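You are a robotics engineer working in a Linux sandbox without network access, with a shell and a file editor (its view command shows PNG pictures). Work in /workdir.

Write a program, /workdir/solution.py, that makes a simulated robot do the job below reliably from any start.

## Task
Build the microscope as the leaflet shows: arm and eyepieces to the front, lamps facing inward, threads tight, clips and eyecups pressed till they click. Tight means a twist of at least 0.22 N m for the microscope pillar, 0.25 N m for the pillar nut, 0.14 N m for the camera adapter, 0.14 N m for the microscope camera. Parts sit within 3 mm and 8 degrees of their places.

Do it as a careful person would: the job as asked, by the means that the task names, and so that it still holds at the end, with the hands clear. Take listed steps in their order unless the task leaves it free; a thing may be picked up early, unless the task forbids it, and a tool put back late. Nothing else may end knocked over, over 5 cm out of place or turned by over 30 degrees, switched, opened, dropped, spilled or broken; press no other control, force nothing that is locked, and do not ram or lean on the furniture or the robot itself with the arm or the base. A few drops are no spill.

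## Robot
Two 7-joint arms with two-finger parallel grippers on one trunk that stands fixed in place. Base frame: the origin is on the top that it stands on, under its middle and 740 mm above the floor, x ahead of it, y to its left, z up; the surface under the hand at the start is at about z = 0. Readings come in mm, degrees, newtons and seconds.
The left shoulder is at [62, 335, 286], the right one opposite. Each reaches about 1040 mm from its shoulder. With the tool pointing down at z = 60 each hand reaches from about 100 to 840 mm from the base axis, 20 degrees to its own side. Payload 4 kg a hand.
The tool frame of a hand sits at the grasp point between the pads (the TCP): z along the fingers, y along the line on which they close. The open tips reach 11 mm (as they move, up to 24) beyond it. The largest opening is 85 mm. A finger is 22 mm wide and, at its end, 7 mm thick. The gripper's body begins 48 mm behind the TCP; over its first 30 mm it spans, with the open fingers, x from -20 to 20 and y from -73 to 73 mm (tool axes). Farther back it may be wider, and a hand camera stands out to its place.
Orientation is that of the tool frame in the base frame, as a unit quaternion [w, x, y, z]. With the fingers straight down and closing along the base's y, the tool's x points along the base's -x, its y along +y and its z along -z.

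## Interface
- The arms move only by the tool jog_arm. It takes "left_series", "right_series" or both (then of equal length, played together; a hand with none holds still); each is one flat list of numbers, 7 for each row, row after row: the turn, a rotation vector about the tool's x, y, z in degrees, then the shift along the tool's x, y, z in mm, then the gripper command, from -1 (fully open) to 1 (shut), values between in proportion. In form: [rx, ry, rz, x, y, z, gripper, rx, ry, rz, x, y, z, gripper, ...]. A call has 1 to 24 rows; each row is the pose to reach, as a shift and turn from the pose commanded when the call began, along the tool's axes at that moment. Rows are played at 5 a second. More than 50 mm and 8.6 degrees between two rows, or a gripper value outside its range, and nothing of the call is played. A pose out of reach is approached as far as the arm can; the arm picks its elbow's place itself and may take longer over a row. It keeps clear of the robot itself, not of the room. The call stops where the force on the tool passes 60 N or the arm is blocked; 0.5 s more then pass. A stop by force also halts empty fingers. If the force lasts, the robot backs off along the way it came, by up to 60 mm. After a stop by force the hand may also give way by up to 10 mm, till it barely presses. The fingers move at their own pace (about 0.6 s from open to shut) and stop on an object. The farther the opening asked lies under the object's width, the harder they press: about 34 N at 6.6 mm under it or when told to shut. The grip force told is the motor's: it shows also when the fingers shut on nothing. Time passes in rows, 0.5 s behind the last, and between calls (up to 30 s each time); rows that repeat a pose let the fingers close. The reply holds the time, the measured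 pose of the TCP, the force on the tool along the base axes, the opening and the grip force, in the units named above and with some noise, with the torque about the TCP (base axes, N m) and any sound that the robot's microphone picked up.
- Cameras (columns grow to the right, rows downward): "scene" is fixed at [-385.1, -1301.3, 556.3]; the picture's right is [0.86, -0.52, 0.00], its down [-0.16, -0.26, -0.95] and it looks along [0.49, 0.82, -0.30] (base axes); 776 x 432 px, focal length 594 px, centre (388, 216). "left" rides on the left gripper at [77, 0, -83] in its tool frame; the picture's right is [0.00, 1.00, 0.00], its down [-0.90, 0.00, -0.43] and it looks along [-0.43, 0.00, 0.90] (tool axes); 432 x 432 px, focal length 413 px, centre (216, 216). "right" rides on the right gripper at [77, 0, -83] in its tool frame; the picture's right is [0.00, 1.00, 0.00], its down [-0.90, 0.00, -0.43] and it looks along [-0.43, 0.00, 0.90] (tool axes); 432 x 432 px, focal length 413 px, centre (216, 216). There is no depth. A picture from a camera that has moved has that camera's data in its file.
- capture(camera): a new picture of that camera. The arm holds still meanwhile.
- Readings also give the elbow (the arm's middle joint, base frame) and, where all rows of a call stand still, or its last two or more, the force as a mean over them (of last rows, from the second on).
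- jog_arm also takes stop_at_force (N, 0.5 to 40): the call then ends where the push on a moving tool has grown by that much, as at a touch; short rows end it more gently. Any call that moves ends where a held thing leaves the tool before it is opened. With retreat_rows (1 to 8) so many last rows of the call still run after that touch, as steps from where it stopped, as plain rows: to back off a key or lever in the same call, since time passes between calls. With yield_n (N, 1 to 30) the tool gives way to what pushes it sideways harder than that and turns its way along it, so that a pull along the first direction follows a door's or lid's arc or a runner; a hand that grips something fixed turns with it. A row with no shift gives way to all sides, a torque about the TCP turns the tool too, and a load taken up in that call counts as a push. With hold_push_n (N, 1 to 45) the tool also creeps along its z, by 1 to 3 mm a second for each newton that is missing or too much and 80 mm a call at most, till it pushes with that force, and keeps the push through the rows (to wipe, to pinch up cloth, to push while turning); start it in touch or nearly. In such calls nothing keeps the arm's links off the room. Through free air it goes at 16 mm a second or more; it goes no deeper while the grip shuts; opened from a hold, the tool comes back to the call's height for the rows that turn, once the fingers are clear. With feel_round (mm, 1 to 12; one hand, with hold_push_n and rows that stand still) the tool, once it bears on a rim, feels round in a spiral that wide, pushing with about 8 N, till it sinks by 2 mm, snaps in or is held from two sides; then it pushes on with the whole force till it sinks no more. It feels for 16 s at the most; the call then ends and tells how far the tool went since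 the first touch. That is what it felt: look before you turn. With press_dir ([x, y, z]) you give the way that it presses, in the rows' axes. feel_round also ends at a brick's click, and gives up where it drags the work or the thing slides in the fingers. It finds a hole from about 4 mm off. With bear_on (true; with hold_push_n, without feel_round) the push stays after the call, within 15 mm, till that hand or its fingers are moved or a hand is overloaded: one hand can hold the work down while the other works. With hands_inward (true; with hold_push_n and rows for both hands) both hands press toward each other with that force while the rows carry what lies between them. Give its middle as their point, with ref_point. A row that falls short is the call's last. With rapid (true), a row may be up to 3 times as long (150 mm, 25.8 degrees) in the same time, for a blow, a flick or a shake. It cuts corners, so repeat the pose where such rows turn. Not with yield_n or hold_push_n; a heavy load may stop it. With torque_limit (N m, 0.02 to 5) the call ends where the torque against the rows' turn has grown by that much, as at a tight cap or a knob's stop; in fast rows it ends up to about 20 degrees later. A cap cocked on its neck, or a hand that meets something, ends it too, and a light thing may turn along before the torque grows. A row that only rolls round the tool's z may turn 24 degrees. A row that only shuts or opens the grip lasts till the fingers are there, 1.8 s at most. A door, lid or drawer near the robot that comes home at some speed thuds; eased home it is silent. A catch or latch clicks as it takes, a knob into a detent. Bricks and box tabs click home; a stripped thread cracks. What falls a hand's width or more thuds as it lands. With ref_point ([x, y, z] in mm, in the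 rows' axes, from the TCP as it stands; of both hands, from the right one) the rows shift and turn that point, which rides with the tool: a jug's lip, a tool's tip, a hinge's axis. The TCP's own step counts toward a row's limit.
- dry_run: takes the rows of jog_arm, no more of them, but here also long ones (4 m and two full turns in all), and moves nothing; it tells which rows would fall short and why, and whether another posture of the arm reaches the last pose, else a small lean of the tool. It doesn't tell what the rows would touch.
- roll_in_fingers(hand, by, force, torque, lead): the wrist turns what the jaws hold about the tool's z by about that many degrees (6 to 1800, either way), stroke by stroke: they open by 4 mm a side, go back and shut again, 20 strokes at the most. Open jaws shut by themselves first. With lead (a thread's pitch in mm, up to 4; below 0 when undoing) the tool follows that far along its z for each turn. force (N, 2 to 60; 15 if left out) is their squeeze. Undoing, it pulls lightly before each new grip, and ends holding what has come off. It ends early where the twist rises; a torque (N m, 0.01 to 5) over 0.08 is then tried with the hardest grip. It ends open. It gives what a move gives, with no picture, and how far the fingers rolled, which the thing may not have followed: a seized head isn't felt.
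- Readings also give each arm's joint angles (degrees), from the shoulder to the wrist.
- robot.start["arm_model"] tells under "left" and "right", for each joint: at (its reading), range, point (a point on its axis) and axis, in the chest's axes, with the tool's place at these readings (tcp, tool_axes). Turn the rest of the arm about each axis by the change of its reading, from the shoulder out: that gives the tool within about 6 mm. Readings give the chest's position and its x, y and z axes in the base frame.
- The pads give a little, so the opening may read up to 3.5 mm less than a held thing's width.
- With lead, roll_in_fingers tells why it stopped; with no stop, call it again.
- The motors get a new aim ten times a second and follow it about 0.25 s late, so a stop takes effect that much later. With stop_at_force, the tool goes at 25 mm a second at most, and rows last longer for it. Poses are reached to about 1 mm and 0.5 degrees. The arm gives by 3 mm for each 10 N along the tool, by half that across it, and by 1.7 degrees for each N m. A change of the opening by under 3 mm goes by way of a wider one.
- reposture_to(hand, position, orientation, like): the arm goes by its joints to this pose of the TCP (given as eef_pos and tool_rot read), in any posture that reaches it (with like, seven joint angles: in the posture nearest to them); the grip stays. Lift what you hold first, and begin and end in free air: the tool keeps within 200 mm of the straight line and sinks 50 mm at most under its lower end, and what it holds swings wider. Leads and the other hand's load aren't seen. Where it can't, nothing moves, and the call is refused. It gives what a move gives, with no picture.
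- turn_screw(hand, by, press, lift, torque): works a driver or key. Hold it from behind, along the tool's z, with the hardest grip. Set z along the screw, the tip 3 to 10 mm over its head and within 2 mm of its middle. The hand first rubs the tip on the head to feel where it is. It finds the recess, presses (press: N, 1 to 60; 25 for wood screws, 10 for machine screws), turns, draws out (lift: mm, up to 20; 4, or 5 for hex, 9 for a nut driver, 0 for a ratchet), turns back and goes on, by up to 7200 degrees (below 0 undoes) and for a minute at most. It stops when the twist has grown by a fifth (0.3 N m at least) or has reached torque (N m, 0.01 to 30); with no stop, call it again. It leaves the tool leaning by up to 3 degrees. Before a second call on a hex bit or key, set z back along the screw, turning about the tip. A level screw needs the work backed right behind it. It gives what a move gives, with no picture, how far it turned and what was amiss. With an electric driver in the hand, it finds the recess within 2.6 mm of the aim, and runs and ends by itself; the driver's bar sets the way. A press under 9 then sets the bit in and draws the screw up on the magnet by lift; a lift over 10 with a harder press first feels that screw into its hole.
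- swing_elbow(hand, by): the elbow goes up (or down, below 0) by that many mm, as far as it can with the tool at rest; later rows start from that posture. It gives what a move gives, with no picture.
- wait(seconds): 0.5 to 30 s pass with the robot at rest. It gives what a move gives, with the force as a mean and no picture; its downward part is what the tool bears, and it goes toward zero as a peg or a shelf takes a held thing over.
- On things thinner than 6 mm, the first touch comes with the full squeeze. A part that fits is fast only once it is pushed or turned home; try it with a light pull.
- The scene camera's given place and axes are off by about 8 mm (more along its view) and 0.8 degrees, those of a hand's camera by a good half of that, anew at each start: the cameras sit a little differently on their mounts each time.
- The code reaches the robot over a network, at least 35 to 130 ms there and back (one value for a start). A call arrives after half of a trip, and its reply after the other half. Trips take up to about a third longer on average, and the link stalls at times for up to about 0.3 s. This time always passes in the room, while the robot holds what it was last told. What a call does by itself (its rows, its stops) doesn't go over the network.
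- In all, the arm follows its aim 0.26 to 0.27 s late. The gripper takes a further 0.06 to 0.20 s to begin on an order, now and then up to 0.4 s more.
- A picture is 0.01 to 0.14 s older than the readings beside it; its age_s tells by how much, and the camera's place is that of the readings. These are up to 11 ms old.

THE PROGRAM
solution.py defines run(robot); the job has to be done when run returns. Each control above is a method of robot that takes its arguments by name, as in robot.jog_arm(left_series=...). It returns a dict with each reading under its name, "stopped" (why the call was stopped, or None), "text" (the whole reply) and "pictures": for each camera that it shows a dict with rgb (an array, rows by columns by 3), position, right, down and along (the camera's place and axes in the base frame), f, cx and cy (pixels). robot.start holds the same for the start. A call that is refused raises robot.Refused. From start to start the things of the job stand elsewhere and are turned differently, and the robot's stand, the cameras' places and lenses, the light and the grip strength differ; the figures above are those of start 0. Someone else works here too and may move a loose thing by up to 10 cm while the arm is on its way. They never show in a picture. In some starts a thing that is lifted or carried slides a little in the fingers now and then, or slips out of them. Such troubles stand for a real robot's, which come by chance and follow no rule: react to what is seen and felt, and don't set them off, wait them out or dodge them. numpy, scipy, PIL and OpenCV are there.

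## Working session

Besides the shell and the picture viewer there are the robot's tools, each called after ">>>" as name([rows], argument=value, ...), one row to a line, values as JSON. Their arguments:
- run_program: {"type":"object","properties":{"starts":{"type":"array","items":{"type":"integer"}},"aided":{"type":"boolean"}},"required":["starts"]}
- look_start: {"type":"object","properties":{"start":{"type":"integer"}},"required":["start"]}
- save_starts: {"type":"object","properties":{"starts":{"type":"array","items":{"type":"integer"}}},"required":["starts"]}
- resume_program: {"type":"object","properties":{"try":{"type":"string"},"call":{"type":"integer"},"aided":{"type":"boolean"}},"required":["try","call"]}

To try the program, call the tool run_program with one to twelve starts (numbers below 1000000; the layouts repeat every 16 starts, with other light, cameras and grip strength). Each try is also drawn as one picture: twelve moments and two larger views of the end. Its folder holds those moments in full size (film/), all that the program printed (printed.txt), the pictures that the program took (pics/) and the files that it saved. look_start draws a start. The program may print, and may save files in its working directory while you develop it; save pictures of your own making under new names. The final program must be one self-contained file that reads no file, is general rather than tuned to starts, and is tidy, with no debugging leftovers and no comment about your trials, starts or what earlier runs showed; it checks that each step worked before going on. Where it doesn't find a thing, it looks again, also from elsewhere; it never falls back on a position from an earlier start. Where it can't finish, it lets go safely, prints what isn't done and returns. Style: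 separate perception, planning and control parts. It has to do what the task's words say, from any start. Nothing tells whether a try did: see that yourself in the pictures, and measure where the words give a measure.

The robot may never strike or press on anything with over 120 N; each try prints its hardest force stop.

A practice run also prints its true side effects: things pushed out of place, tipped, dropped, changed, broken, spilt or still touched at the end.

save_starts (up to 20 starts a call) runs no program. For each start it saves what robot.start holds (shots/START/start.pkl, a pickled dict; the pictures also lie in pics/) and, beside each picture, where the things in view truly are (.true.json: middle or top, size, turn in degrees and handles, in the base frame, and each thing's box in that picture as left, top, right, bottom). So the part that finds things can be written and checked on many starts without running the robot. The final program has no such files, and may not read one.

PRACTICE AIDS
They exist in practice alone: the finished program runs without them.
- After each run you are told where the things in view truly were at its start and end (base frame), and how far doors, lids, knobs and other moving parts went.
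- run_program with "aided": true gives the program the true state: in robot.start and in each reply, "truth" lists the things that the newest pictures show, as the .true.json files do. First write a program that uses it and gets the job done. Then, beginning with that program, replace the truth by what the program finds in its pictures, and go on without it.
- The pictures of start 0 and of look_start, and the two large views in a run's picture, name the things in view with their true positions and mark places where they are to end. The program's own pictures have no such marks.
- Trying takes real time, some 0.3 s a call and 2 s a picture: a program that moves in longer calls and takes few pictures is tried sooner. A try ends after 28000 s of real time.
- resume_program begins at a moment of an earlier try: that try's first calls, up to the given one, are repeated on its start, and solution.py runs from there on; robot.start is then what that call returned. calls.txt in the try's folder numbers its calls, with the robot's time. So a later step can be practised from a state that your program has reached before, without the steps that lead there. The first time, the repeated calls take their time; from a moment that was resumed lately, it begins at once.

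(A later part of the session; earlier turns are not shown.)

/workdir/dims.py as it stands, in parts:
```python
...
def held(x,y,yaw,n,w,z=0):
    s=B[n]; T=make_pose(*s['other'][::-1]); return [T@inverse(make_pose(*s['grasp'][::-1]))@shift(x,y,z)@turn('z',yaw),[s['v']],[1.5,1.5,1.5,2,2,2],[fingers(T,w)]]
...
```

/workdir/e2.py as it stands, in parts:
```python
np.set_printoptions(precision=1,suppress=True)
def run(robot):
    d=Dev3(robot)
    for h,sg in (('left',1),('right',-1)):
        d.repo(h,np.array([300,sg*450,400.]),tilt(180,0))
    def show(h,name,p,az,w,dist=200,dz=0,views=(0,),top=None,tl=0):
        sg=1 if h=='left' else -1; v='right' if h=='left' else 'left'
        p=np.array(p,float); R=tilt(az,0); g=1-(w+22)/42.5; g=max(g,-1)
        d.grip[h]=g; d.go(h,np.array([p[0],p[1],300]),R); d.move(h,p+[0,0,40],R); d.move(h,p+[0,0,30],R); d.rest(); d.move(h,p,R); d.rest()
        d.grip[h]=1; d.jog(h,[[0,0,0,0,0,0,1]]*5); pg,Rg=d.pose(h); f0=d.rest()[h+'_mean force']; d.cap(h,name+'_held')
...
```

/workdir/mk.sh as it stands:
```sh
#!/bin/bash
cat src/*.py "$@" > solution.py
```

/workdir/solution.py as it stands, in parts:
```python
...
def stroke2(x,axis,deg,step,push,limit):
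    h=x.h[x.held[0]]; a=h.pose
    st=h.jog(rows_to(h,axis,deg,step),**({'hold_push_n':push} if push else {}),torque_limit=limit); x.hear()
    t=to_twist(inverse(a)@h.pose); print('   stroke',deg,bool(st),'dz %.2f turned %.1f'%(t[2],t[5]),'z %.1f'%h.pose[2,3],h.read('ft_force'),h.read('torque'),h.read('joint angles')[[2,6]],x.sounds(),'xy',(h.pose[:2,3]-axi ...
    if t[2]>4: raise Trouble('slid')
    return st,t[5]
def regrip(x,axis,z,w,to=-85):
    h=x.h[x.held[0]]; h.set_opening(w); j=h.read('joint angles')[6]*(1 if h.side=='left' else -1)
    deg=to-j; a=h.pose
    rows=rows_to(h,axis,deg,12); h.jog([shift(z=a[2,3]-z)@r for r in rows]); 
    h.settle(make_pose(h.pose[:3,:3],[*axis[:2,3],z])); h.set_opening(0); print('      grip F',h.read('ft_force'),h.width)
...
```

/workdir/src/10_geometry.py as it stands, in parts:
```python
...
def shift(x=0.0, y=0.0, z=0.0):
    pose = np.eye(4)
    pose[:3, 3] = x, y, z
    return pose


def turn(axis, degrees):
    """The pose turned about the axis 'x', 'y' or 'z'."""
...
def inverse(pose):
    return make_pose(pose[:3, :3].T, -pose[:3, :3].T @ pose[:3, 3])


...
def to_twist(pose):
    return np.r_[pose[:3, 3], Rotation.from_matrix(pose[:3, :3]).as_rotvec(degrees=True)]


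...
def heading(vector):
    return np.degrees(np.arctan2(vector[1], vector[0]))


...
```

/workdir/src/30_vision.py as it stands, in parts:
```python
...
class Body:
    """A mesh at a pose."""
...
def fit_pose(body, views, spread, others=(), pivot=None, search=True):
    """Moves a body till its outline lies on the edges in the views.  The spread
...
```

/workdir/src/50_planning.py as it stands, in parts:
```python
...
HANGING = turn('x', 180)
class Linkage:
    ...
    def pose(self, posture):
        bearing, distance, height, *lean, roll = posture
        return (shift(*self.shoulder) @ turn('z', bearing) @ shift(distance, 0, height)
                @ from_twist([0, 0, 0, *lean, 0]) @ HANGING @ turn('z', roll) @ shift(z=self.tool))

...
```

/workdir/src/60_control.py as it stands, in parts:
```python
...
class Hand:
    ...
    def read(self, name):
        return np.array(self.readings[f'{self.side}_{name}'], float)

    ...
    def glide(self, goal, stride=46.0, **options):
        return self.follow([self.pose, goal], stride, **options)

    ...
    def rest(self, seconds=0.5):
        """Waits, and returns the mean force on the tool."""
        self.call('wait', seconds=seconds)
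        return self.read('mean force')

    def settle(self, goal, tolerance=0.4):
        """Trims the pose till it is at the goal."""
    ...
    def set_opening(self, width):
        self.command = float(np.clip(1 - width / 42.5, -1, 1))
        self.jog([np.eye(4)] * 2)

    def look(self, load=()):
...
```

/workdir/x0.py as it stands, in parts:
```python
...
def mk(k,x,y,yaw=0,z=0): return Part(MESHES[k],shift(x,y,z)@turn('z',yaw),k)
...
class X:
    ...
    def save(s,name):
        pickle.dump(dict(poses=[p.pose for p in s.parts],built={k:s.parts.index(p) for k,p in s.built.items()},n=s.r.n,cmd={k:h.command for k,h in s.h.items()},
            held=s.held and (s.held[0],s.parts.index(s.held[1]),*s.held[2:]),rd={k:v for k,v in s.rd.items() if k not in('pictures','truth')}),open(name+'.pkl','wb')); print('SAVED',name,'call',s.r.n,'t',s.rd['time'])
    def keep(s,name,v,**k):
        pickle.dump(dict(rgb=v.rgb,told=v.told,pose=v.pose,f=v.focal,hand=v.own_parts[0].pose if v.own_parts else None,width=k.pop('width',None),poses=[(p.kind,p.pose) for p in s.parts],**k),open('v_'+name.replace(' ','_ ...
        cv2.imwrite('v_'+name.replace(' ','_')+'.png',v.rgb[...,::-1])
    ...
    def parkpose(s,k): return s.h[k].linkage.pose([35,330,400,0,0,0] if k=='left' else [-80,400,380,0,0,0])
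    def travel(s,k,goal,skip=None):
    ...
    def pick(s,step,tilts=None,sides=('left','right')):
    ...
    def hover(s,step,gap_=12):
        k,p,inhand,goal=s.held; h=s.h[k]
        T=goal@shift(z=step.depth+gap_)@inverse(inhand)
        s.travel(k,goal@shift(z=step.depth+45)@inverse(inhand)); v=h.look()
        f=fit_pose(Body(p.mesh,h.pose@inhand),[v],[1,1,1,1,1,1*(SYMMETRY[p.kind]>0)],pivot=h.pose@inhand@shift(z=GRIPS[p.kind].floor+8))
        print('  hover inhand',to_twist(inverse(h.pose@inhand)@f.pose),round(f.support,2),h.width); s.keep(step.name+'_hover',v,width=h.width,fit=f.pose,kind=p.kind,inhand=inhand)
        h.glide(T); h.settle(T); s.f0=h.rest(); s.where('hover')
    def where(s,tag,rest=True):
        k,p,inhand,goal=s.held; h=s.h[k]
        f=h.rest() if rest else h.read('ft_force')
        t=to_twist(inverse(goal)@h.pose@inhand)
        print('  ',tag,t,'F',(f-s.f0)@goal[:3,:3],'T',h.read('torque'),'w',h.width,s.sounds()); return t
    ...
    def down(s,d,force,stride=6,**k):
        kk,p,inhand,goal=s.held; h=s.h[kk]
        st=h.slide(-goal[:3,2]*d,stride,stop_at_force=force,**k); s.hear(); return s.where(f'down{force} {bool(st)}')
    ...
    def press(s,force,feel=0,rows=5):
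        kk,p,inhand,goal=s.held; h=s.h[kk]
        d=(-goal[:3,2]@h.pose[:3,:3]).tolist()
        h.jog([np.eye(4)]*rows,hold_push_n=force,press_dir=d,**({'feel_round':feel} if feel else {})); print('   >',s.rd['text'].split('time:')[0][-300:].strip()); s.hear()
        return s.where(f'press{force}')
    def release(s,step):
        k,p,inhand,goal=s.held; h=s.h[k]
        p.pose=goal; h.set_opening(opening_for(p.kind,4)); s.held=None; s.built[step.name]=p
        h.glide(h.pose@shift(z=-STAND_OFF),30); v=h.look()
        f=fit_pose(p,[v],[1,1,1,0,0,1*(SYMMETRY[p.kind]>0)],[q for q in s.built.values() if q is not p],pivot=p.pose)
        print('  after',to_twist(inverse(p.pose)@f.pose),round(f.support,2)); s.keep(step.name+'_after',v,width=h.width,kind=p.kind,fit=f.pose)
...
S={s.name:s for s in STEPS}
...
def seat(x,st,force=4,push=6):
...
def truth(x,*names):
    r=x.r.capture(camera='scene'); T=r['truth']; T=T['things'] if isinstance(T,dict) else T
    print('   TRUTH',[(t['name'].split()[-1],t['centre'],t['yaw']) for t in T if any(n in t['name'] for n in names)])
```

```bash
cd /workdir && grep -n -i "torque" runs/022_start2/calls.txt | tail -3 | cut -c1-400; head -30 runs/022_start2/printed.txt | cut -c1-200 | grep stroke; python3 - <<'E'
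s=open('x1.py').read()
i=s.index('def run(robot)')
open('x2.py','w').write(s[:i])
E
cat > x1.py <<'E'
def refit_head(x,k):
    hd=x.built['viewing head']; h=x.h[k]; vs=[]
    for i,(roll,dz) in enumerate(((-40,0),(40,0))):
        az=heading(hd.pose[:2,3]-h.linkage.shoulder[:2])
        x.travel(k,shift(*hd.pose[:2,3],430)@turn('z',az+roll)@HANGING@shift(x=20)); vs.append(h.look()); x.keep(f'head_{x.r.n}',vs[-1],width=h.width)
    oth=[q for q in x.built.values() if q is not hd and q.pose[2,3]>200]
    f=fit_pose(hd,vs,[3,3,.5,0,0,10],oth,pivot=hd.pose); d=f.pose@inverse(hd.pose)
    print('  head',to_twist(inverse(hd.pose)@f.pose),f.support,f.pose[:3,3],heading(f.pose[:3,0]))
    for n in ('viewing head','relay lens','camera adapter','camera'):
        if n in x.built: x.built[n].pose=d@x.built[n].pose
def run(robot):
    x=X(robot,'/workdir/runs/022_start2/s12.pkl'); h=x.h['right']; x.f0=np.array([0,0,-.5]); N=('head','adapter','zoom','arm','camera')
    axis=h.pose; stroke2(x,axis,8,2,0,.15)
    x.held=x.held[:3]+(x.built['viewing head'].pose@S['camera adapter'].seat,)
    x.release(S['camera adapter']); h.set_opening(85); refit_head(x,'right'); truth(x,*N); x.save('d_ad')
    st=S['camera']; x.pick(st); x.hover(st); x.down(st.depth+20,3); x.press(6); truth(x,*N); x.save('cam_on')
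    h=x.h[x.held[0]]; axis=h.pose; z=h.pose[2,3]; tot=0
    s,t=stroke2(x,axis,40,8,10,.1); tot+=t; truth(x,*N)
    for i in range(9):
        h.set_opening(85); j=h.read('joint angles')[6]*(1 if h.side=='left' else -1)
        regrip(x,axis,z,85,j-180); s,t=stroke2(x,axis,180,8,10,.1); tot+=t; truth(x,*N)
        if s: break
    print('total',tot,x.rd['text'][:300])
    h.set_opening(60); h.set_opening(0); x.press(14)
    s,t=stroke2(x,axis,30,2,14,.2); truth(x,*N); x.release(st); refit_head(x,h.side); x.save('d_cam')
E
./mk.sh x0.py x2.py x1.py
```

```text
   stroke 40 False dz 0.20 turned 39.7 z 304.0 [-2.6 -0.7  8.8] [-0.11  0.11  0.06] [-13.6 -83.1]  xy [0.1 0.4]
   stroke 168 False dz 0.89 turned 167.8 z 304.3 [-2.3 -0.4  9.5] [-0.12  0.06  0.  ] [-11.7 -82.3]  xy [-0.7  1. ]
   stroke 168 False dz 0.89 turned 167.5 z 305.1 [ 0.1 -0.2  8.1] [0.09 0.02 0.02] [-10.3 -82.3]  xy [-0.8  0.6]
   stroke 168 False dz 0.70 turned 167.7 z 304.2 [-1.  -0.6  9.5] [0.07 0.02 0.  ] [ -9.  -82.7]  xy [-0.8  0.8]
   stroke 168 False dz 0.40 turned 168.0 z 305.6 [-0.8 -1.8  9.6] [-0.15  0.14 -0.01] [ -9.9 -83.3]  xy [-0.1  0.4]
   stroke 168 False dz 0.61 turned 167.9 z 305.6 [-2.8  0.4 10. ] [-0.1   0.14  0.02] [ -9.  -82.3]  xy [-0.1  0.6]
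   stroke 168 False dz 0.50 turned 167.6 z 306.4 [-1.3 -1.3  9.1] [-0.09  0.12 -0.01] [-10.1 -83.1]  xy [-0.5  0.6]
   stroke 168 True dz 0.20 turned 24.5 z 305.8 [ 0.3 -1.5 -0.3] [ 0.05 -0.03 -0.03] [-36.9  52.4]  xy [ 0.6 -0.3]
```

>>> resume_program(try="022_start2", call=772, aided=true)

```text
start 2: the program ran to its end; ended at 1443 s after 134 calls; force stops 0; side effects: none; picture: runs/023_start2/film.png
truly, at the start (base frame, mm): microscope base middle [341.0, -9.0, 21.0], turned -89.0 degrees; stage disc middle [265.0, 267.0, 16.0], turned -95.0 degrees; side lamp middle [435.0, 263.0, 45.0], turned -92.0 degrees; side lamp middle [505.0, 261.0, 45.0], turned -92.0 degrees; riser sleeve middle [484.0, -243.0, 52.0], turned 107.0 degrees; focus arm middle [397.0, 151.0, 30.0], turned -90.0 degrees; pillar collar middle [340.0, 253.0, 10.0], turned -94.0 degrees; zoom body middle [148.0, 75.0, 50.0], turned -118.0 degrees; viewing head middle [342.0, -187.0, 40.0], turned 97.0 degrees; eyepiece middle [145.0, -172.0, 26.0], turned -83.0 degrees; eyepiece middle [245.0, -193.0, 26.0], turned -76.0 degrees; stage clip middle [261.0, 199.0, 17.0], turned -95.0 degrees; stage clip middle [257.0, 157.0, 17.0], turned -95.0 degrees; microscope pillar middle [631.0, 204.0, 106.0], turned -118.0 degrees; camera adapter middle [326.0, -341.0, 22.0], turned -179.0 degrees; microscope camera middle [411.0, -361.0, 23.0], turned -109.0 degrees
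truly, at the end (base frame, mm): microscope base middle [341.0, -9.0, 21.0], turned -89.0 degrees; stage disc middle [320.0, -10.0, 24.0], turned -138.0 degrees; side lamp middle [320.0, 47.0, 61.0], turned -89.0 degrees; side lamp middle [322.0, -66.0, 61.0], turned 91.0 degrees; riser sleeve middle [415.0, -8.0, 88.0], turned 103.0 degrees; focus arm middle [365.0, -4.0, 170.0], turned -94.0 degrees; pillar collar middle [416.0, -8.0, 210.0], turned -126.0 degrees; zoom body middle [321.0, -1.0, 158.0], turned -159.0 degrees; viewing head middle [305.0, 1.0, 237.0], turned -93.0 degrees; eyepiece middle [145.0, -172.0, 26.0], turned -83.0 degrees; eyepiece middle [245.0, -193.0, 26.0], turned -76.0 degrees; stage clip middle [348.0, 13.0, 31.0], turned -89.0 degrees; stage clip middle [349.0, -31.0, 31.0], turned -90.0 degrees; microscope pillar middle [415.0, -8.0, 126.0], turned -117.0 degrees; pillar nut middle [415.0, -8.0, 230.0], turned -169.0 degrees; camera adapter middle [330.0, -1.0, 275.0], turned -157.0 degrees
 -157.0)]
      grip F [0.5 0.4 0.5] 47.9
   stroke 180 False dz 0.70 turned 179.8 z 334.6 [-1.5 -1.4  9.3] [-0.14  0.1   0.07] [-13.8  -6.2]  xy [-0.4  0.5]
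   TRUTH [('arm', [365.0, -4.0, 170.0], -94.0), ('body', [321.0, -2.0, 158.0], -157.0), ('head', [305.0, 0.0, 237.0], -93.0), ('adapter', [330.0, -2.0, 275.0], -157.0)]
      grip F [ 0.6 -0.3  2.2] 48.0
   stroke 180 False dz 0.40 turned 180.0 z 335.8 [-0.3 -0.8  9.3] [-0.24 -0.13  0.03] [-18.4  -7.4]  xy [-0.3  0.4]
   TRUTH [('arm', [365.0, -4.0, 170.0], -94.0), ('body', [321.0, -2.0, 158.0], -157.0), ('head', [305.0, 0.0, 237.0], -93.0), ('adapter', [330.0, -1.0, 275.0], -157.0)]
      grip F [-0.3  0.2  0.1] 48.0
   stroke 180 False dz 0.50 turned 179.6 z 334.6 [-1.8 -1.2  9.6] [-0.09  0.14  0.  ] [-21.5  -7.7]  xy [-0.3  0.5]
   TRUTH [('arm', [365.0, -4.0, 170.0], -94.0), ('body', [321.0, -2.0, 158.0], -157.0), ('head', [305.0, 0.0, 237.0], -93.0), ('adapter', [330.0, -1.0, 275.0], -157.0)]
      grip F [ 0.2  0.3 -0.4] 47.9
   stroke 180 False dz 0.70 turned 179.7 z 334.3 [-2.8 -1.   9.8] [-0.13  0.1   0.03] [-21.1  -7.1]  xy [-0.3  0.2]
   TRUTH [('arm', [365.0, -4.0, 170.0], -94.0), ('body', [321.0, -2.0, 158.0], -158.0), ('head', [305.0, 0.0, 237.0], -93.0), ('adapter', [330.0, -1.0, 275.0], -157.0)]
      grip F [0.5 0.9 0.3] 48.0
   stroke 180 True dz 0.19 turned 140.8 z 335.1 [1.1 1.8 0.3] [ 0.    0.   -0.01] [-31.7  29.3]  xy [-0.6 -0.4]
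   TRUTH [('arm', [365.0, -4.0, 170.0], -94.0), ('body', [321.0, -1.0, 158.0], -159.0), ('head', [305.0, -1.0, 237.0], -90.0), ('adapter', [330.0, -1.0, 275.0], -154.0)]
total 719.8473819672943 time: 1420.0
left_eef_pos: [331.4, 519.1, 376.6]
left_tool_rot: [-0.002, 0.954, 0.3, -0.001]
left_ft_force: [0.4, 0.1, -0.3]
left_torque: [-0.01, 0.01, 0.05]
left_width: 28.4
left_finger_force: 0.1
left_joint angles: [44.6, 5.1, 87.8, 93.0, -4.9, 86.8, 8.5]
left_elbow: [100.4, 309.3, 705.2]
right_ee
   > 
   press14 [-0.    0.63  2.14  0.28 -0.3   0.93] F [-1.03 -1.99 14.48] T [-0.1   0.13  0.  ] w 47.8 
   stroke 30 True dz 0.31 turned 6.6 z 334.7 [ 0.7 -0.3  1.2] [-0.01  0.01  0.01] [-30.4  23.2]  xy [0.  0.4]
   TRUTH [('arm', [365.0, -4.0, 170.0], -94.0), ('body', [321.0, -1.0, 158.0], -159.0), ('head', [305.0, 1.0, 237.0], -93.0), ('adapter', [330.0, -1.0, 275.0], -157.0)]
  after [ 0.38  1.43 -2.24 -0.   -0.   -4.8 ] 0.81
  head [ 0.07  2.16 -0.15 -0.    0.   -0.77] 0.5400834538059682 [320.48  -0.09 195.91] -2.7631264130117557
SAVED d_cam call 906 t 1442.7
```

```bash
cd /workdir && head -22 runs/023_start2/printed.txt | cut -c1-220; cat > x1.py <<'E'
def run(robot):
    x=X(robot,'/workdir/runs/023_start2/d_cam.pkl'); x.f0=np.array([0,0,-.5]); N=('head','zoom','arm','eye')
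    x.parts.append(mk('eyecup',479.2,-171.6))
    for n in ('first eyepiece','second eyepiece'):
        st=S[n]; x.pick(st); x.hover(st); x.save('h_'+n[:3]); seat(x,st); truth(x,*N); x.release(st); x.save('d_'+n[:3])
    for n in ('first eyecup','second eyecup'):
        st=S[n]; x.pick(st); x.hover(st); x.save('hc_'+n[:3]); x.down(st.depth+20,3)
        for f in (4,8,12,16):
            t=x.press(f)
            if t[2]<1: break
        truth(x,*N); x.release(st); x.save('dc_'+n[:3])
    x.travel('right',x.parkpose('right'))
E
./mk.sh x0.py x2.py x1.py
```

```text
   stroke 8 False dz -0.02 turned 7.9 z 306.8 [ 1.1 -0.5  2.5] [0.   0.01 0.08] [-27.    9.2]  xy [ 1.  -1.3]
  after [-0.59  0.49 -0.72 -0.    0.   -0.  ] 0.72
  head [-0.64  0.01 -0.33  0.    0.    1.5 ] 0.5758946296264044 [320.34  -2.25 196.07] -1.9898465577559843
   TRUTH [('arm', [365.0, -4.0, 170.0], -94.0), ('body', [321.0, -2.0, 158.0], -157.0), ('head', [305.0, -2.0, 237.0], -92.0), ('adapter', [330.0, -3.0, 275.0], -156.0)]
SAVED d_ad call 786 t 1265.5
== camera right cost 0.0 tilt 0
  fit [-0.   -0.    0.43] [-0.62  0.49 -0.  ] 0.65
  at None [-0.04  1.06 -0.55  0.02  0.11  0.07]
  grip 47.9 31.4 [0.05 0.08 0.13] off [-0.07  0.97 -0.65]
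  weight [ 0.01 -0.19 -1.25] [-0.01  0.02  0.  ] 47.9
  inhand [ 0.88 -0.61 -0.81 -0.16  0.01  0.12] 0.7
  hover inhand [-0.71  0.08 -0.5  -0.08  0.44 -0.12] 0.74 47.9
   hover [ 0.19 -0.18 18.54  0.11  0.02 -0.05] F [-0.32  0.16 -0.47] T [0.   0.01 0.  ] w 47.9 
   down3 True [ 0.36  0.63  4.44  0.11  0.02 -0.05] F [-0.08 -0.07 -0.91] T [-0.02 -0.02  0.04] w 47.9 
   > 
   press6 [ 0.52  0.67  2.24  0.03 -0.06 -0.05] F [-0.94 -1.11  5.93] T [-0.06  0.   -0.01] w 47.9 
   TRUTH [('arm', [365.0, -4.0, 170.0], -94.0), ('body', [321.0, -2.0, 158.0], -157.0), ('head', [305.0, -1.0, 237.0], -92.0), ('adapter', [330.0, -2.0, 275.0], -156.0)]
SAVED cam_on call 824 t 1310.7
   stroke 40 False dz 0.10 turned 39.7 z 335.0 [-1.7 -0.7  9.3] [-0.24 -0.07 -0.01] [-0.7 -2.5]  xy [-0.1 -0.2]
   TRUTH [('arm', [365.0, -4.0, 170.0], -94.0), ('body', [321.0, -2.0, 158.0], -157.0), ('head', [305.0, -1.0, 237.0], -93.0), ('adapter', [330.0, -2.0, 275.0], -156.0)]
      grip F [ 0.1 -0.2  0.2] 47.9
   stroke 180 False dz 0.50 turned -179.9 z 334.3 [-0.2  0.   9.4] [-0.12  0.1   0.06] [-7.8 -4.6]  xy [-0.2  0.4]
```

>>> resume_program(try="023_start2", call=906, aided=true)

```text
start 2: the program crashed; ended at 1567 s after 98 calls; force stops 0; side effects: none; picture: runs/024_start2/film.png
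truly, at the start (base frame, mm): microscope base middle [341.0, -9.0, 21.0], turned -89.0 degrees; stage disc middle [265.0, 267.0, 16.0], turned -95.0 degrees; side lamp middle [435.0, 263.0, 45.0], turned -92.0 degrees; side lamp middle [505.0, 261.0, 45.0], turned -92.0 degrees; riser sleeve middle [484.0, -243.0, 52.0], turned 107.0 degrees; focus arm middle [397.0, 151.0, 30.0], turned -90.0 degrees; pillar collar middle [340.0, 253.0, 10.0], turned -94.0 degrees; zoom body middle [148.0, 75.0, 50.0], turned -118.0 degrees; viewing head middle [342.0, -187.0, 40.0], turned 97.0 degrees; eyepiece middle [145.0, -172.0, 26.0], turned -83.0 degrees; eyepiece middle [245.0, -193.0, 26.0], turned -76.0 degrees; stage clip middle [261.0, 199.0, 17.0], turned -95.0 degrees; stage clip middle [257.0, 157.0, 17.0], turned -95.0 degrees; microscope pillar middle [631.0, 204.0, 106.0], turned -118.0 degrees; camera adapter middle [326.0, -341.0, 22.0], turned -179.0 degrees; microscope camera middle [411.0, -361.0, 23.0], turned -109.0 degrees
truly, at the end (base frame, mm): microscope base middle [341.0, -9.0, 21.0], turned -89.0 degrees; stage disc middle [320.0, -10.0, 24.0], turned -138.0 degrees; side lamp middle [320.0, 47.0, 61.0], turned -89.0 degrees; side lamp middle [322.0, -66.0, 61.0], turned 91.0 degrees; riser sleeve middle [415.0, -8.0, 88.0], turned 103.0 degrees; focus arm middle [365.0, -4.0, 170.0], turned -94.0 degrees; pillar collar middle [416.0, -8.0, 210.0], turned -126.0 degrees; zoom body middle [321.0, -1.0, 158.0], turned -160.0 degrees; viewing head middle [305.0, 1.0, 237.0], turned -95.0 degrees; eyepiece middle [273.0, 35.0, 268.0], turned -91.0 degrees; eyepiece middle [267.0, -27.0, 268.0], turned -72.0 degrees; stage clip middle [348.0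, 13.0, 31.0], turned -89.0 degrees; stage clip middle [349.0, -31.0, 31.0], turned -90.0 degrees; microscope pillar middle [415.0, -8.0, 126.0], turned -117.0 degrees; pillar nut middle [415.0, -8.0, 230.0], turned -169.0 degrees; camera adapter middle [330.0, -1.0, 275.0], turned -159.0 degrees
', [321.0, -1.0, 158.0], -160.0), ('head', [306.0, 0.0, 237.0], -94.0), ('eyepiece', [273.0, 33.0, 268.0], -88.0), ('eyepiece', [245.0, -193.0, 26.0], -76.0)]
  after [ 1.13 -0.24  0.01  0.    0.   -0.  ] 0.43
SAVED d_fir call 959 t 1513.0
== second eyepiece left cost 0.29 tilt 0
  fit [ 0. -0.  0.] [-0.23 -0.35 -0.  ] 0.57
  at None [-0.7   0.68 -0.41  0.02  0.16 -0.21]
  grip 29.7 32.1 [0.17 0.18 0.26] off [-0.7   0.68 -0.51]
  weight [-0.05  0.3  -0.24] [-0.01  0.01 -0.02] 29.7
  inhand [-0.25  1.07 -1.17  0.58  0.15 -0.  ] 0.48
  hover inhand [ 1.04  1.31 -1.23  0.65 -0.33  0.  ] 0.52 29.7
   hover [ 0.2   0.19 36.25  0.09 -0.46  0.08] F [ 0.03 -0.11  0.02] T [-0.02 -0.01  0.  ] w 29.7 
SAVED h_sec call 990 t 1548.0
   down4 True [ 0.08  1.51 22.99  0.09 -0.46  0.08] F [0.03 0.27 0.09] T [ 0.02 -0.01  0.06] w 29.7 
   > 
   press6 [ 0.32  1.89 12.4  -0.06 -0.43  0.14] F [ 0.01 -0.29  0.2 ] T [ 0.   -0.01 -0.03] w 29.7 
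   down6 True [ 0.07  1.48  2.34 -0.09 -0.57  0.14] F [ 1.15 -0.51  0.19] T [-0.04 -0.08 -0.07] w 29.7 
   > 
   press6 [-0.02  1.    1.97 -0.22 -0.65  0.09] F [ 3.31 -0.26  6.04] T [-0.03 -0.13 -0.02] w 29.7 
   TRUTH [('arm', [365.0, -4.0, 170.0], -94.0), ('body', [321.0, -1.0, 158.0], -160.0), ('head', [305.0, 1.0, 237.0], -95.0), ('eyepiece', [273.0, 34.0, 268.0], -91.0), ('eyepiece', [267.0, -27.0, 268.0], -71.0)]
  after [ 0.59  2.01  0.68 -0.   -0.    0.  ] 0.46
SAVED d_sec call 1003 t 1563.3
== first eyecup left cost 0.58 tilt 0
travel left None [125.81  17.34] [96. 42. 21. 76.  1. 66. 30.] [75. 58.  0. 49. -0. 73. 45.] ['left hand out of reach, approached as far as the arm can: row 7 (row 7: the arm would meet the other arm; short by 24.0 mm and 3.0 degrees)', "left joints allow a turn about the tool's z of: [0.0, 0.0]"] [ 33.9  47.2 597.2] [ 109.4 -408.3  698. ]
Traceback (most recent call last):
  File "solution.py", line 1103, in run
    st=S[n]; x.pick(st); x.hover(st); x.save('hc_'+n[:3]); x.down(st.depth+20,3)
             ~~~~~~^^^^
  File "solution.py", line 986, in pick
    h.command=-1.; s.travel(tr.side,p.pose@tr.grasp@shift(z=-STAND_OFF))
                   ~~~~~~~~^^^^^^^^^^^^^^^^^^^^^^^^^^^^^^^^^^^^^^^^^^^^^
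  File "solution.py", line 978, in travel
    raise Trouble('short')
<run_path>.Trouble: short
```

```bash
cd /workdir && head -16 runs/024_start2/printed.txt | cut -c1-220; cat > x1.py <<'E'
def run(robot):
    x=X(robot,'/workdir/runs/024_start2/d_sec.pkl'); x.f0=np.array([0,0,-.5]); N=('head','zoom','arm','eye')
    for n in ('first eyecup','second eyecup'):
        st=S[n]; x.pick(st,sides=('right',)); x.hover(st); x.save('hc_'+n[:3]); x.down(st.depth+20,3)
        for f in (4,8,12,16):
            t=x.press(f)
            if t[2]<.5: break
        truth(x,*N); x.release(st); x.save('dc_'+n[:3])
    x.travel('right',x.parkpose('right'))
E
./mk.sh x0.py x2.py x1.py
```

```text
== first eyepiece left cost 0.32 tilt 0
  fit [ 0. -0. -0.] [ 0.41  0.07 -0.  ] 0.58
  at None [ 0.2  -0.79 -0.11 -0.43  0.28 -0.  ]
  grip 29.5 31.8 [0.04 0.03 0.54] off [ 0.68 -0.96 -0.11]
  weight [ 0.13  0.16 -0.74] [-0.05 -0.01 -0.01] 29.5
  inhand [ 1.11  0.75 -1.15  0.5  -0.15  0.  ] 0.52
  hover inhand [ 1.46  1.12 -1.46  0.42 -0.31  0.  ] 0.49 29.5
   hover [-0.58  0.1  36.46 -0.15 -0.05 -0.09] F [-0.15 -0.15 -0.1 ] T [ 0.01  0.03 -0.01] w 29.5 
SAVED h_fir call 944 t 1493.6
   down4 True [-1.13  0.5  23.59 -0.17 -0.23 -0.03] F [ 2.28 -0.29  1.24] T [-0.02 -0.07 -0.01] w 29.5 
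   > 
   press6 [-0.65  0.85 22.69 -0.17 -0.23 -0.03] F [3.23 0.17 5.75] T [ 0.02 -0.1  -0.01] w 29.5 
   > 
   press10 [ 1.7   0.11  0.02 -0.28 -0.13 -0.15] F [0.77 0.76 1.16] T [ 0.   -0.01 -0.03] w 29.5 
ean force: [0.15, 0.03, 0.03]
right_torque: [0.02, 0.01, 0.0]
```

>>> resume_program(try="024_start2", call=1003, aided=true)

```text
start 2: the program ran to its end; ended at 1692 s after 88 calls; force stops 0; side effects: none; picture: runs/025_start2/film.png
truly, at the start (base frame, mm): microscope base middle [341.0, -9.0, 21.0], turned -89.0 degrees; stage disc middle [265.0, 267.0, 16.0], turned -95.0 degrees; side lamp middle [435.0, 263.0, 45.0], turned -92.0 degrees; side lamp middle [505.0, 261.0, 45.0], turned -92.0 degrees; riser sleeve middle [484.0, -243.0, 52.0], turned 107.0 degrees; focus arm middle [397.0, 151.0, 30.0], turned -90.0 degrees; pillar collar middle [340.0, 253.0, 10.0], turned -94.0 degrees; zoom body middle [148.0, 75.0, 50.0], turned -118.0 degrees; viewing head middle [342.0, -187.0, 40.0], turned 97.0 degrees; eyepiece middle [145.0, -172.0, 26.0], turned -83.0 degrees; eyepiece middle [245.0, -193.0, 26.0], turned -76.0 degrees; stage clip middle [261.0, 199.0, 17.0], turned -95.0 degrees; stage clip middle [257.0, 157.0, 17.0], turned -95.0 degrees; microscope pillar middle [631.0, 204.0, 106.0], turned -118.0 degrees; camera adapter middle [326.0, -341.0, 22.0], turned -179.0 degrees; microscope camera middle [411.0, -361.0, 23.0], turned -109.0 degrees
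truly, at the end (base frame, mm): microscope base middle [341.0, -9.0, 21.0], turned -89.0 degrees; stage disc middle [320.0, -10.0, 24.0], turned -138.0 degrees; side lamp middle [319.0, 47.0, 61.0], turned -89.0 degrees; side lamp middle [322.0, -66.0, 61.0], turned 91.0 degrees; riser sleeve middle [415.0, -8.0, 88.0], turned 103.0 degrees; focus arm middle [365.0, -4.0, 170.0], turned -94.0 degrees; pillar collar middle [416.0, -8.0, 210.0], turned -126.0 degrees; zoom body middle [321.0, 0.0, 158.0], turned -163.0 degrees; viewing head middle [310.0, 12.0, 237.0], turned -138.0 degrees; eyepiece middle [236.0, 126.0, 16.0], turned -12.0 degrees; eyepiece middle [318.0, -204.0, 15.0], turned -110.0 degrees; stage clip middle [348.0, 13.0, 31.0], turned -89.0 degrees; stage clip middle [349.0, -31.0, 31.0], turned -90.0 degrees; microscope pillar middle [416.0, -8.0, 126.0], turned -117.0 degrees; pillar nut middle [415.0, -8.0, 230.0], turned -169.0 degrees; camera adapter middle [327.0, -6.0, 275.0], turned 158.0 degrees
== first eyecup right cost 1.38 tilt 25
  fit [ 0.  0. -0.] [-1.15  0.77  0.  ] 0.43
  at None [ 0.65  0.55 -1.15 -0.13  0.06 -0.15]
  grip 35.6 31.6 [-0.1   0.    0.14] off [ 0.67  0.42 -0.94]
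  weight [-0.24 -0.01 -0.16] [-0.03  0.   -0.03] 35.6
  inhand [ 0.34 -0.1   0.39 -0.39  1.33 -0.  ] 0.46
  hover inhand [ 0.56  0.18  1.09 -0.34  1.48 -0.  ] 0.49 35.6
   hover [-0.22  0.38 17.85 -0.09 -0.29 -0.39] F [-0.28 -0.38  0.09] T [0. 0. 0.] w 35.6 
SAVED hc_fir call 1035 t 1620.2
   down3 False [ 0.4   0.43 -8.18 -0.09 -0.31 -0.36] F [-0.16 -0.27 -0.05] T [-0.03  0.   -0.02] w 35.6 
   > 
   press4 [  0.71   0.86 -16.58  -0.09  -0.29  -0.39] F [ 0.15 -0.53 -0.3 ] T [-0.02  0.02  0.  ] w 35.6 
   TRUTH [('arm', [365.0, -4.0, 170.0], -94.0), ('body', [321.0, 0.0, 158.0], -163.0), ('head', [310.0, 12.0, 237.0], -138.0), ('eyepiece', [236.0, 126.0, 16.0], -12.0), ('eyepiece', [318.0, -204.0, 15.0], -110.0)]
  after [-0.62 -0.58  0.96  0.   -0.    0.  ] 0.1
SAVED dc_fir call 1044 t 1630.0
== second eyecup right cost 0.55 tilt 0
  fit [-0.  0. -0.] [-0.18  1.02  0.  ] 0.4
  at None [ 0.28 -0.58  0.52  0.23 -0.34 -0.11]
  grip 35.0 31.7 [0.2  0.24 0.02] off [ 0.18 -0.08  0.02]
  weight [0.07 0.05 0.07] [-0.01  0.01 -0.03] 35.0
  inhand [ 1.36  0.08  1.05  0.41 -0.49 -0.  ] 0.44
  hover inhand [ 1.72 -0.2   1.1   0.04  1.93 -0.  ] 0.44 35.0
   hover [-0.45  0.7  16.36 -0.24  0.15 -0.13] F [0.05 0.18 0.29] T [ 0.03 -0.01  0.01] w 35.0 
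SAVED hc_sec call 1078 t 1671.5
   down3 False [-0.37  1.53 -7.36  0.11 -0.36 -0.04] F [0.27 0.16 0.18] T [-0.01  0.    0.02] w 35.0 ['thud']
   > 
   press4 [ -0.42   0.95 -15.7    0.11  -0.36  -0.04] F [-0.17 -0.16 -0.41] T [ 0.02 -0.02  0.02] w 35.0 
   TRUTH [('arm', [365.0, -4.0, 170.0], -94.0), ('body', [321.0, 0.0, 158.0], -163.0), ('head', [310.0, 12.0, 237.0], -138.0), ('eyepiece', [236.0, 126.0, 16.0], -12.0), ('eyepiece', [318.0, -204.0, 15.0], -110.0)]
  after [ 0.28 -0.45  0.11  0.    0.    0.  ] 0.21
SAVED dc_sec call 1088 t 1682.6
```

View /workdir/runs/025_start2/film.png

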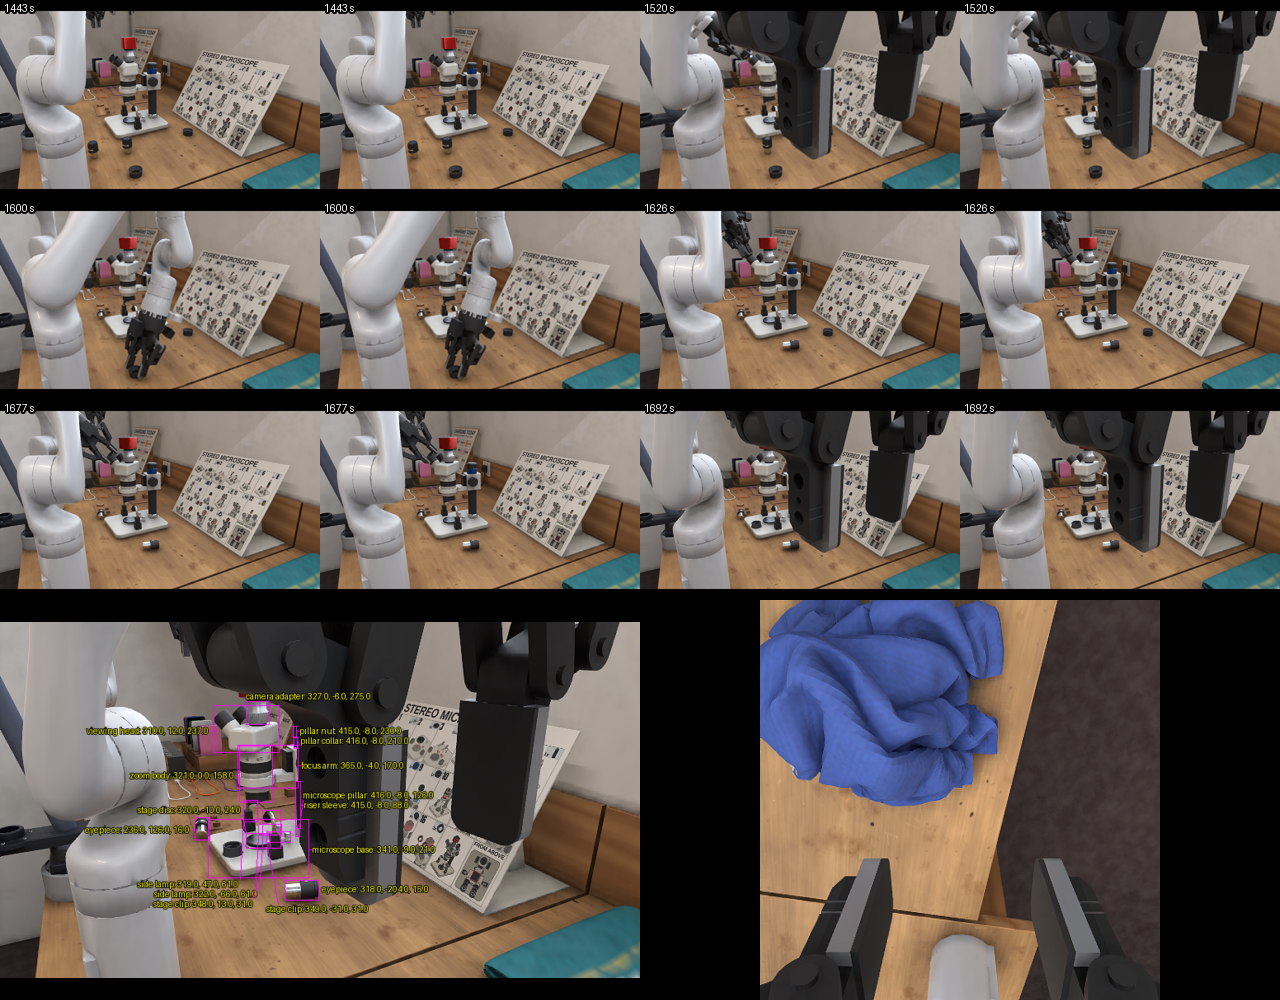

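```bash
cd /workdir && tail -95 runs/025_start2/calls.txt | head -30 | cut -c1-200; grep -n -i "thud\|stopped" runs/025_start2/calls.txt | tail; ls runs/025_start2/film; sed -n 16,30p runs/024_start2/printed.txt | cut -c1-200
```

```text
997 1571.8 s jog_arm
998 1572.9 s wait
999 1573.0 s capture
1000 1574.7 s jog_arm
1001 1576.2 s jog_arm
1002 1577.3 s wait
1003 1577.4 s capture
1004 1583.2 s jog_arm
1005 1584.1 s swing_elbow
1006 1587.8 s jog_arm
1007 1589.0 s wait
1008 1590.1 s wait
1009 1590.2 s capture
1010 1591.6 s jog_arm
1011 1592.7 s wait
1012 1593.6 s jog_arm
1013 1595.3 s jog_arm
1014 1596.4 s wait
1015 1597.3 s jog_arm
1016 1598.1 s jog_arm
1017 1599.0 s jog_arm
1018 1599.8 s jog_arm
1019 1601.6 s jog_arm
1020 1602.7 s wait
1021 1604.0 s jog_arm
1022 1605.1 s wait
1023 1605.2 s capture
1024 1609.9 s jog_arm
1025 1611.3 s swing_elbow
1026 1612.4 s wait
00_1443s.png
01_1443s.png
02_1520s.png
03_1520s.png
04_1600s.png
05_1600s.png
06_1626s.png
07_1626s.png
08_1677s.png
09_1677s.png
10_1692s.png
11_1692s.png
right_torque: [0.02, 0.01, 0.0]
right_width: 56.4
right_finger_force: 0.1
right_joint angles: [-54.2, 12.7, 33.8, 84.5, -6.9, 85.0, 7.8]
right_elbow: [110.2, -414.3, 696.3]
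chest position: [0.1, 0.2, 285.9]
chest axes: [[1.0, 0.0, 0.0], [0.0, 1.0, 0.0], [0.0, 0.0, 1.0]]
   down6 True [ 1.57 -0.06 -0.41 -0.36 -0.29 -0.23] F [ 1.14 -0.3   0.01] T [-0.01 -0.04 -0.01] w 29.5 
   > 
   press6 [ 1.6  -0.21 -0.55 -0.43 -0.16 -0.25] F [0.72 0.29 5.  ] T [ 0.01  0.01 -0.01] w 29.5 
   TRUTH [('arm', [365.0, -4.0, 170.0], -94.0), ('body', [321.0, -1.0, 158.0], -160.0), ('head', [306.0, 0.0, 237.0], -94.0), ('eyepiece', [273.0, 33.0, 268.0], -88.0), ('eyepiece', [245.0, -193.0, 26
  after [ 1.13 -0.24  0.01  0.    0.   -0.  ] 0.43
SAVED d_fir call 959 t 1513.0
== second eyepiece left cost 0.29 tilt 0
  fit [ 0. -0.  0.] [-0.23 -0.35 -0.  ] 0.57
```

```bash
cd /workdir && cat > x1.py <<'E'
def aim(x,st):
    k,p,inhand,goal=x.held; h=x.h[k]; hd=x.built['viewing head']; vs=[]
    for d in (75,40):
        h.glide(goal@shift(z=st.depth+d)@inverse(inhand)); vs.append(h.look([Body(p.mesh,h.pose@inhand)])); x.keep(f'aim_{x.r.n}',vs[-1],width=h.width,inhand=inhand,kind=p.kind)
    oth=[q for q in x.built.values() if q is not hd and q.pose[2,3]>200]
    f=fit_pose(hd,vs,[1.5,1.5,.3,0,0,3],oth,pivot=hd.pose); d=f.pose@inverse(hd.pose)
    print('  head',to_twist(inverse(hd.pose)@f.pose),f.support,'goal',to_twist(inverse(goal)@d@goal))
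    for n in x.built:
        if x.built[n].pose[2,3]>190 and n not in('collar','pillar nut'): x.built[n].pose=d@x.built[n].pose
    goal=d@goal; x.held=(k,p,inhand,goal)
    T=goal@shift(z=st.depth+5)@inverse(inhand); h.glide(T); h.settle(T); x.f0=h.rest(); x.where('aimed')
def run(robot):
    x=X(robot,'/workdir/runs/023_start2/d_cam.pkl'); x.f0=np.array([0,0,-.5]); N=('head','zoom','arm','eye')
    x.parts.append(mk('eyecup',479.2,-171.6))
    for n in ('first eyepiece','second eyepiece'):
        st=S[n]; x.pick(st); x.hover(st); aim(x,st); seat(x,st,3,4); truth(x,*N); x.release(st); x.save('d_'+n[:3])
    for n in ('first eyecup','second eyecup'):
        st=S[n]; x.pick(st,sides=('right',)); x.hover(st); aim(x,st); x.down(st.depth+8,3)
        for f in (4,7,10,13,16):
            t=x.press(f)
            if t[2]<.3: break
        truth(x,*N); x.release(st); x.save('dc_'+n[:3])
    x.travel('right',x.parkpose('right'))
E
./mk.sh x0.py x2.py x1.py
```

```text
(no output)
```

>>> resume_program(try="023_start2", call=906, aided=true)

```text
start 2: the program crashed; ended at 1643 s after 169 calls; force stops 0; side effects: none; picture: runs/026_start2/film.png
truly, at the start (base frame, mm): microscope base middle [341.0, -9.0, 21.0], turned -89.0 degrees; stage disc middle [265.0, 267.0, 16.0], turned -95.0 degrees; side lamp middle [435.0, 263.0, 45.0], turned -92.0 degrees; side lamp middle [505.0, 261.0, 45.0], turned -92.0 degrees; riser sleeve middle [484.0, -243.0, 52.0], turned 107.0 degrees; focus arm middle [397.0, 151.0, 30.0], turned -90.0 degrees; pillar collar middle [340.0, 253.0, 10.0], turned -94.0 degrees; zoom body middle [148.0, 75.0, 50.0], turned -118.0 degrees; viewing head middle [342.0, -187.0, 40.0], turned 97.0 degrees; eyepiece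 middle [145.0, -172.0, 26.0], turned -83.0 degrees; eyepiece middle [245.0, -193.0, 26.0], turned -76.0 degrees; stage clip middle [261.0, 199.0, 17.0], turned -95.0 degrees; stage clip middle [257.0, 157.0, 17.0], turned -95.0 degrees; microscope pillar middle [631.0, 204.0, 106.0], turned -118.0 degrees; camera adapter middle [326.0, -341.0, 22.0], turned -179.0 degrees; microscope camera middle [411.0, -361.0, 23.0], turned -109.0 degrees
truly, at the end (base frame, mm): microscope base middle [341.0, -9.0, 21.0], turned -89.0 degrees; stage disc middle [320.0, -10.0, 24.0], turned -138.0 degrees; side lamp middle [320.0, 47.0, 61.0], turned -89.0 degrees; side lamp middle [322.0, -66.0, 61.0], turned 91.0 degrees; riser sleeve middle [415.0, -8.0, 88.0], turned 103.0 degrees; focus arm middle [365.0, -4.0, 170.0], turned -94.0 degrees; pillar collar middle [416.0, -8.0, 210.0], turned -126.0 degrees; zoom body middle [321.0, -1.0, 158.0], turned -159.0 degrees; viewing head middle [306.0, 0.0, 237.0], turned -94.0 degrees; eyepiece middle [273.0, 33.0, 268.0], turned -89.0 degrees; eyepiece middle [269.0, -29.0, 268.0], turned -94.0 degrees; stage clip middle [348.0, 13.0, 31.0], turned -89.0 degrees; stage clip middle [349.0, -31.0, 31.0], turned -90.0 degrees; microscope pillar middle [416.0, -8.0, 126.0], turned -117.0 degrees; pillar nut middle [415.0, -8.0, 230.0], turned -169.0 degrees; camera adapter middle [331.0, -1.0, 275.0], turned -157.0 degrees
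800909872537202 goal [ 0.5   0.23 -0.58 -0.26 -0.07 -0.27]
   aimed [ 1.24  0.26 29.41  0.26 -0.43  0.42] F [ 0.04 -0.25 -0.12] T [-0.01  0.02 -0.01] w 29.5 
   down3 True [ 0.38 -0.66  2.56  0.08 -0.25  0.41] F [-0.95 -1.27  0.2 ] T [-0.03  0.11 -0.07] w 29.5 
   > 
   press4 [ 0.63 -1.39  2.18  0.12 -0.35  0.3 ] F [-0.8  -1.01  4.03] T [0.03 0.07 0.03] w 29.5 
   TRUTH [('arm', [365.0, -4.0, 170.0], -94.0), ('body', [322.0, -1.0, 158.0], -159.0), ('head', [306.0, 0.0, 237.0], -93.0), ('eyepiece', [273.0, 32.0, 268.0], -87.0), ('eyepiece', [271.0, -29.0, 269.0], -93.0)]
  after [-0.38 -1.22 -0.53  0.   -0.   -0.  ] 0.44
SAVED d_sec call 1017 t 1574.6
== first eyecup right cost 1.38 tilt 25
  fit [-0.  0. -0.] [-1.62  1.13  0.  ] 0.43
  at None [ 0.17 -0.26  0.06 -0.17  0.04  0.2 ]
  grip 35.6 31.9 [-0.89  0.51  2.51] off [ 0.53  0.17 -1.1 ]
  weight [ 0.07 -0.04 -0.01] [-0.03 -0.01 -0.02] 35.6
  inhand [ 0.66  0.45  0.56  0.03 -0.04  0.  ] 0.47
  hover inhand [ 0.23  0.27 -0.12 -0.1   1.24 -0.  ] 0.49 35.6
   hover [-0.03 -0.71 17.4  -0.1  -0.26  0.14] F [-0.18  0.2  -0.07] T [ 0.03  0.02 -0.02] w 35.6 
  head [-2.19 -1.09 -0.07  0.   -0.    0.85] 0.6466819258530035 goal [-2.38 -1.48  1.81  0.58 -0.15  0.6 ]
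   aimed [ 0.56  0.84 10.1  -0.32 -0.13 -0.13] F [ 0.31 -0.09 -0.11] T [-0.04  0.02  0.  ] w 35.6 
   down3 True [ 0.07  0.61  4.57 -0.32 -0.13 -0.13] F [-0.17  0.35 -0.49] T [-0.01  0.04 -0.01] w 35.6 ['snap']
   > 
   press4 [ 1.07  1.06 -0.07 -0.48 -0.13 -0.16] F [ 0.34 -1.36  5.3 ] T [-0.11 -0.04 -0.09] w 35.6 
   TRUTH [('arm', [365.0, -4.0, 170.0], -94.0), ('body', [322.0, -1.0, 158.0], -159.0), ('head', [306.0, 0.0, 237.0], -94.0), ('eyepiece', [274.0, 34.0, 268.0], -87.0), ('eyepiece', [269.0, -28.0, 268.0], -94.0)]
  after [ 0.45  1.11  0.68  0.    0.   -0.  ] 0.41
SAVED dc_fir call 1075 t 1643.2
Traceback (most recent call last):
  File "solution.py", line 1114, in run
    st=S[n]; x.pick(st,sides=('right',)); x.hover(st); aim(x,st); x.down(st.depth+8,3)
             ~~~~~~^^^^^^^^^^^^^^^^^^^^^
  File "solution.py", line 985, in pick
    h=s.h[tr.side]; print('==',step.name,tr.side,'cost',round(tr.cost,2),'tilt',round(angle_between(tr.grasp[:3,2],-UP)))
          ^^^^^^^
AttributeError: 'NoneType' object has no attribute 'side'
```

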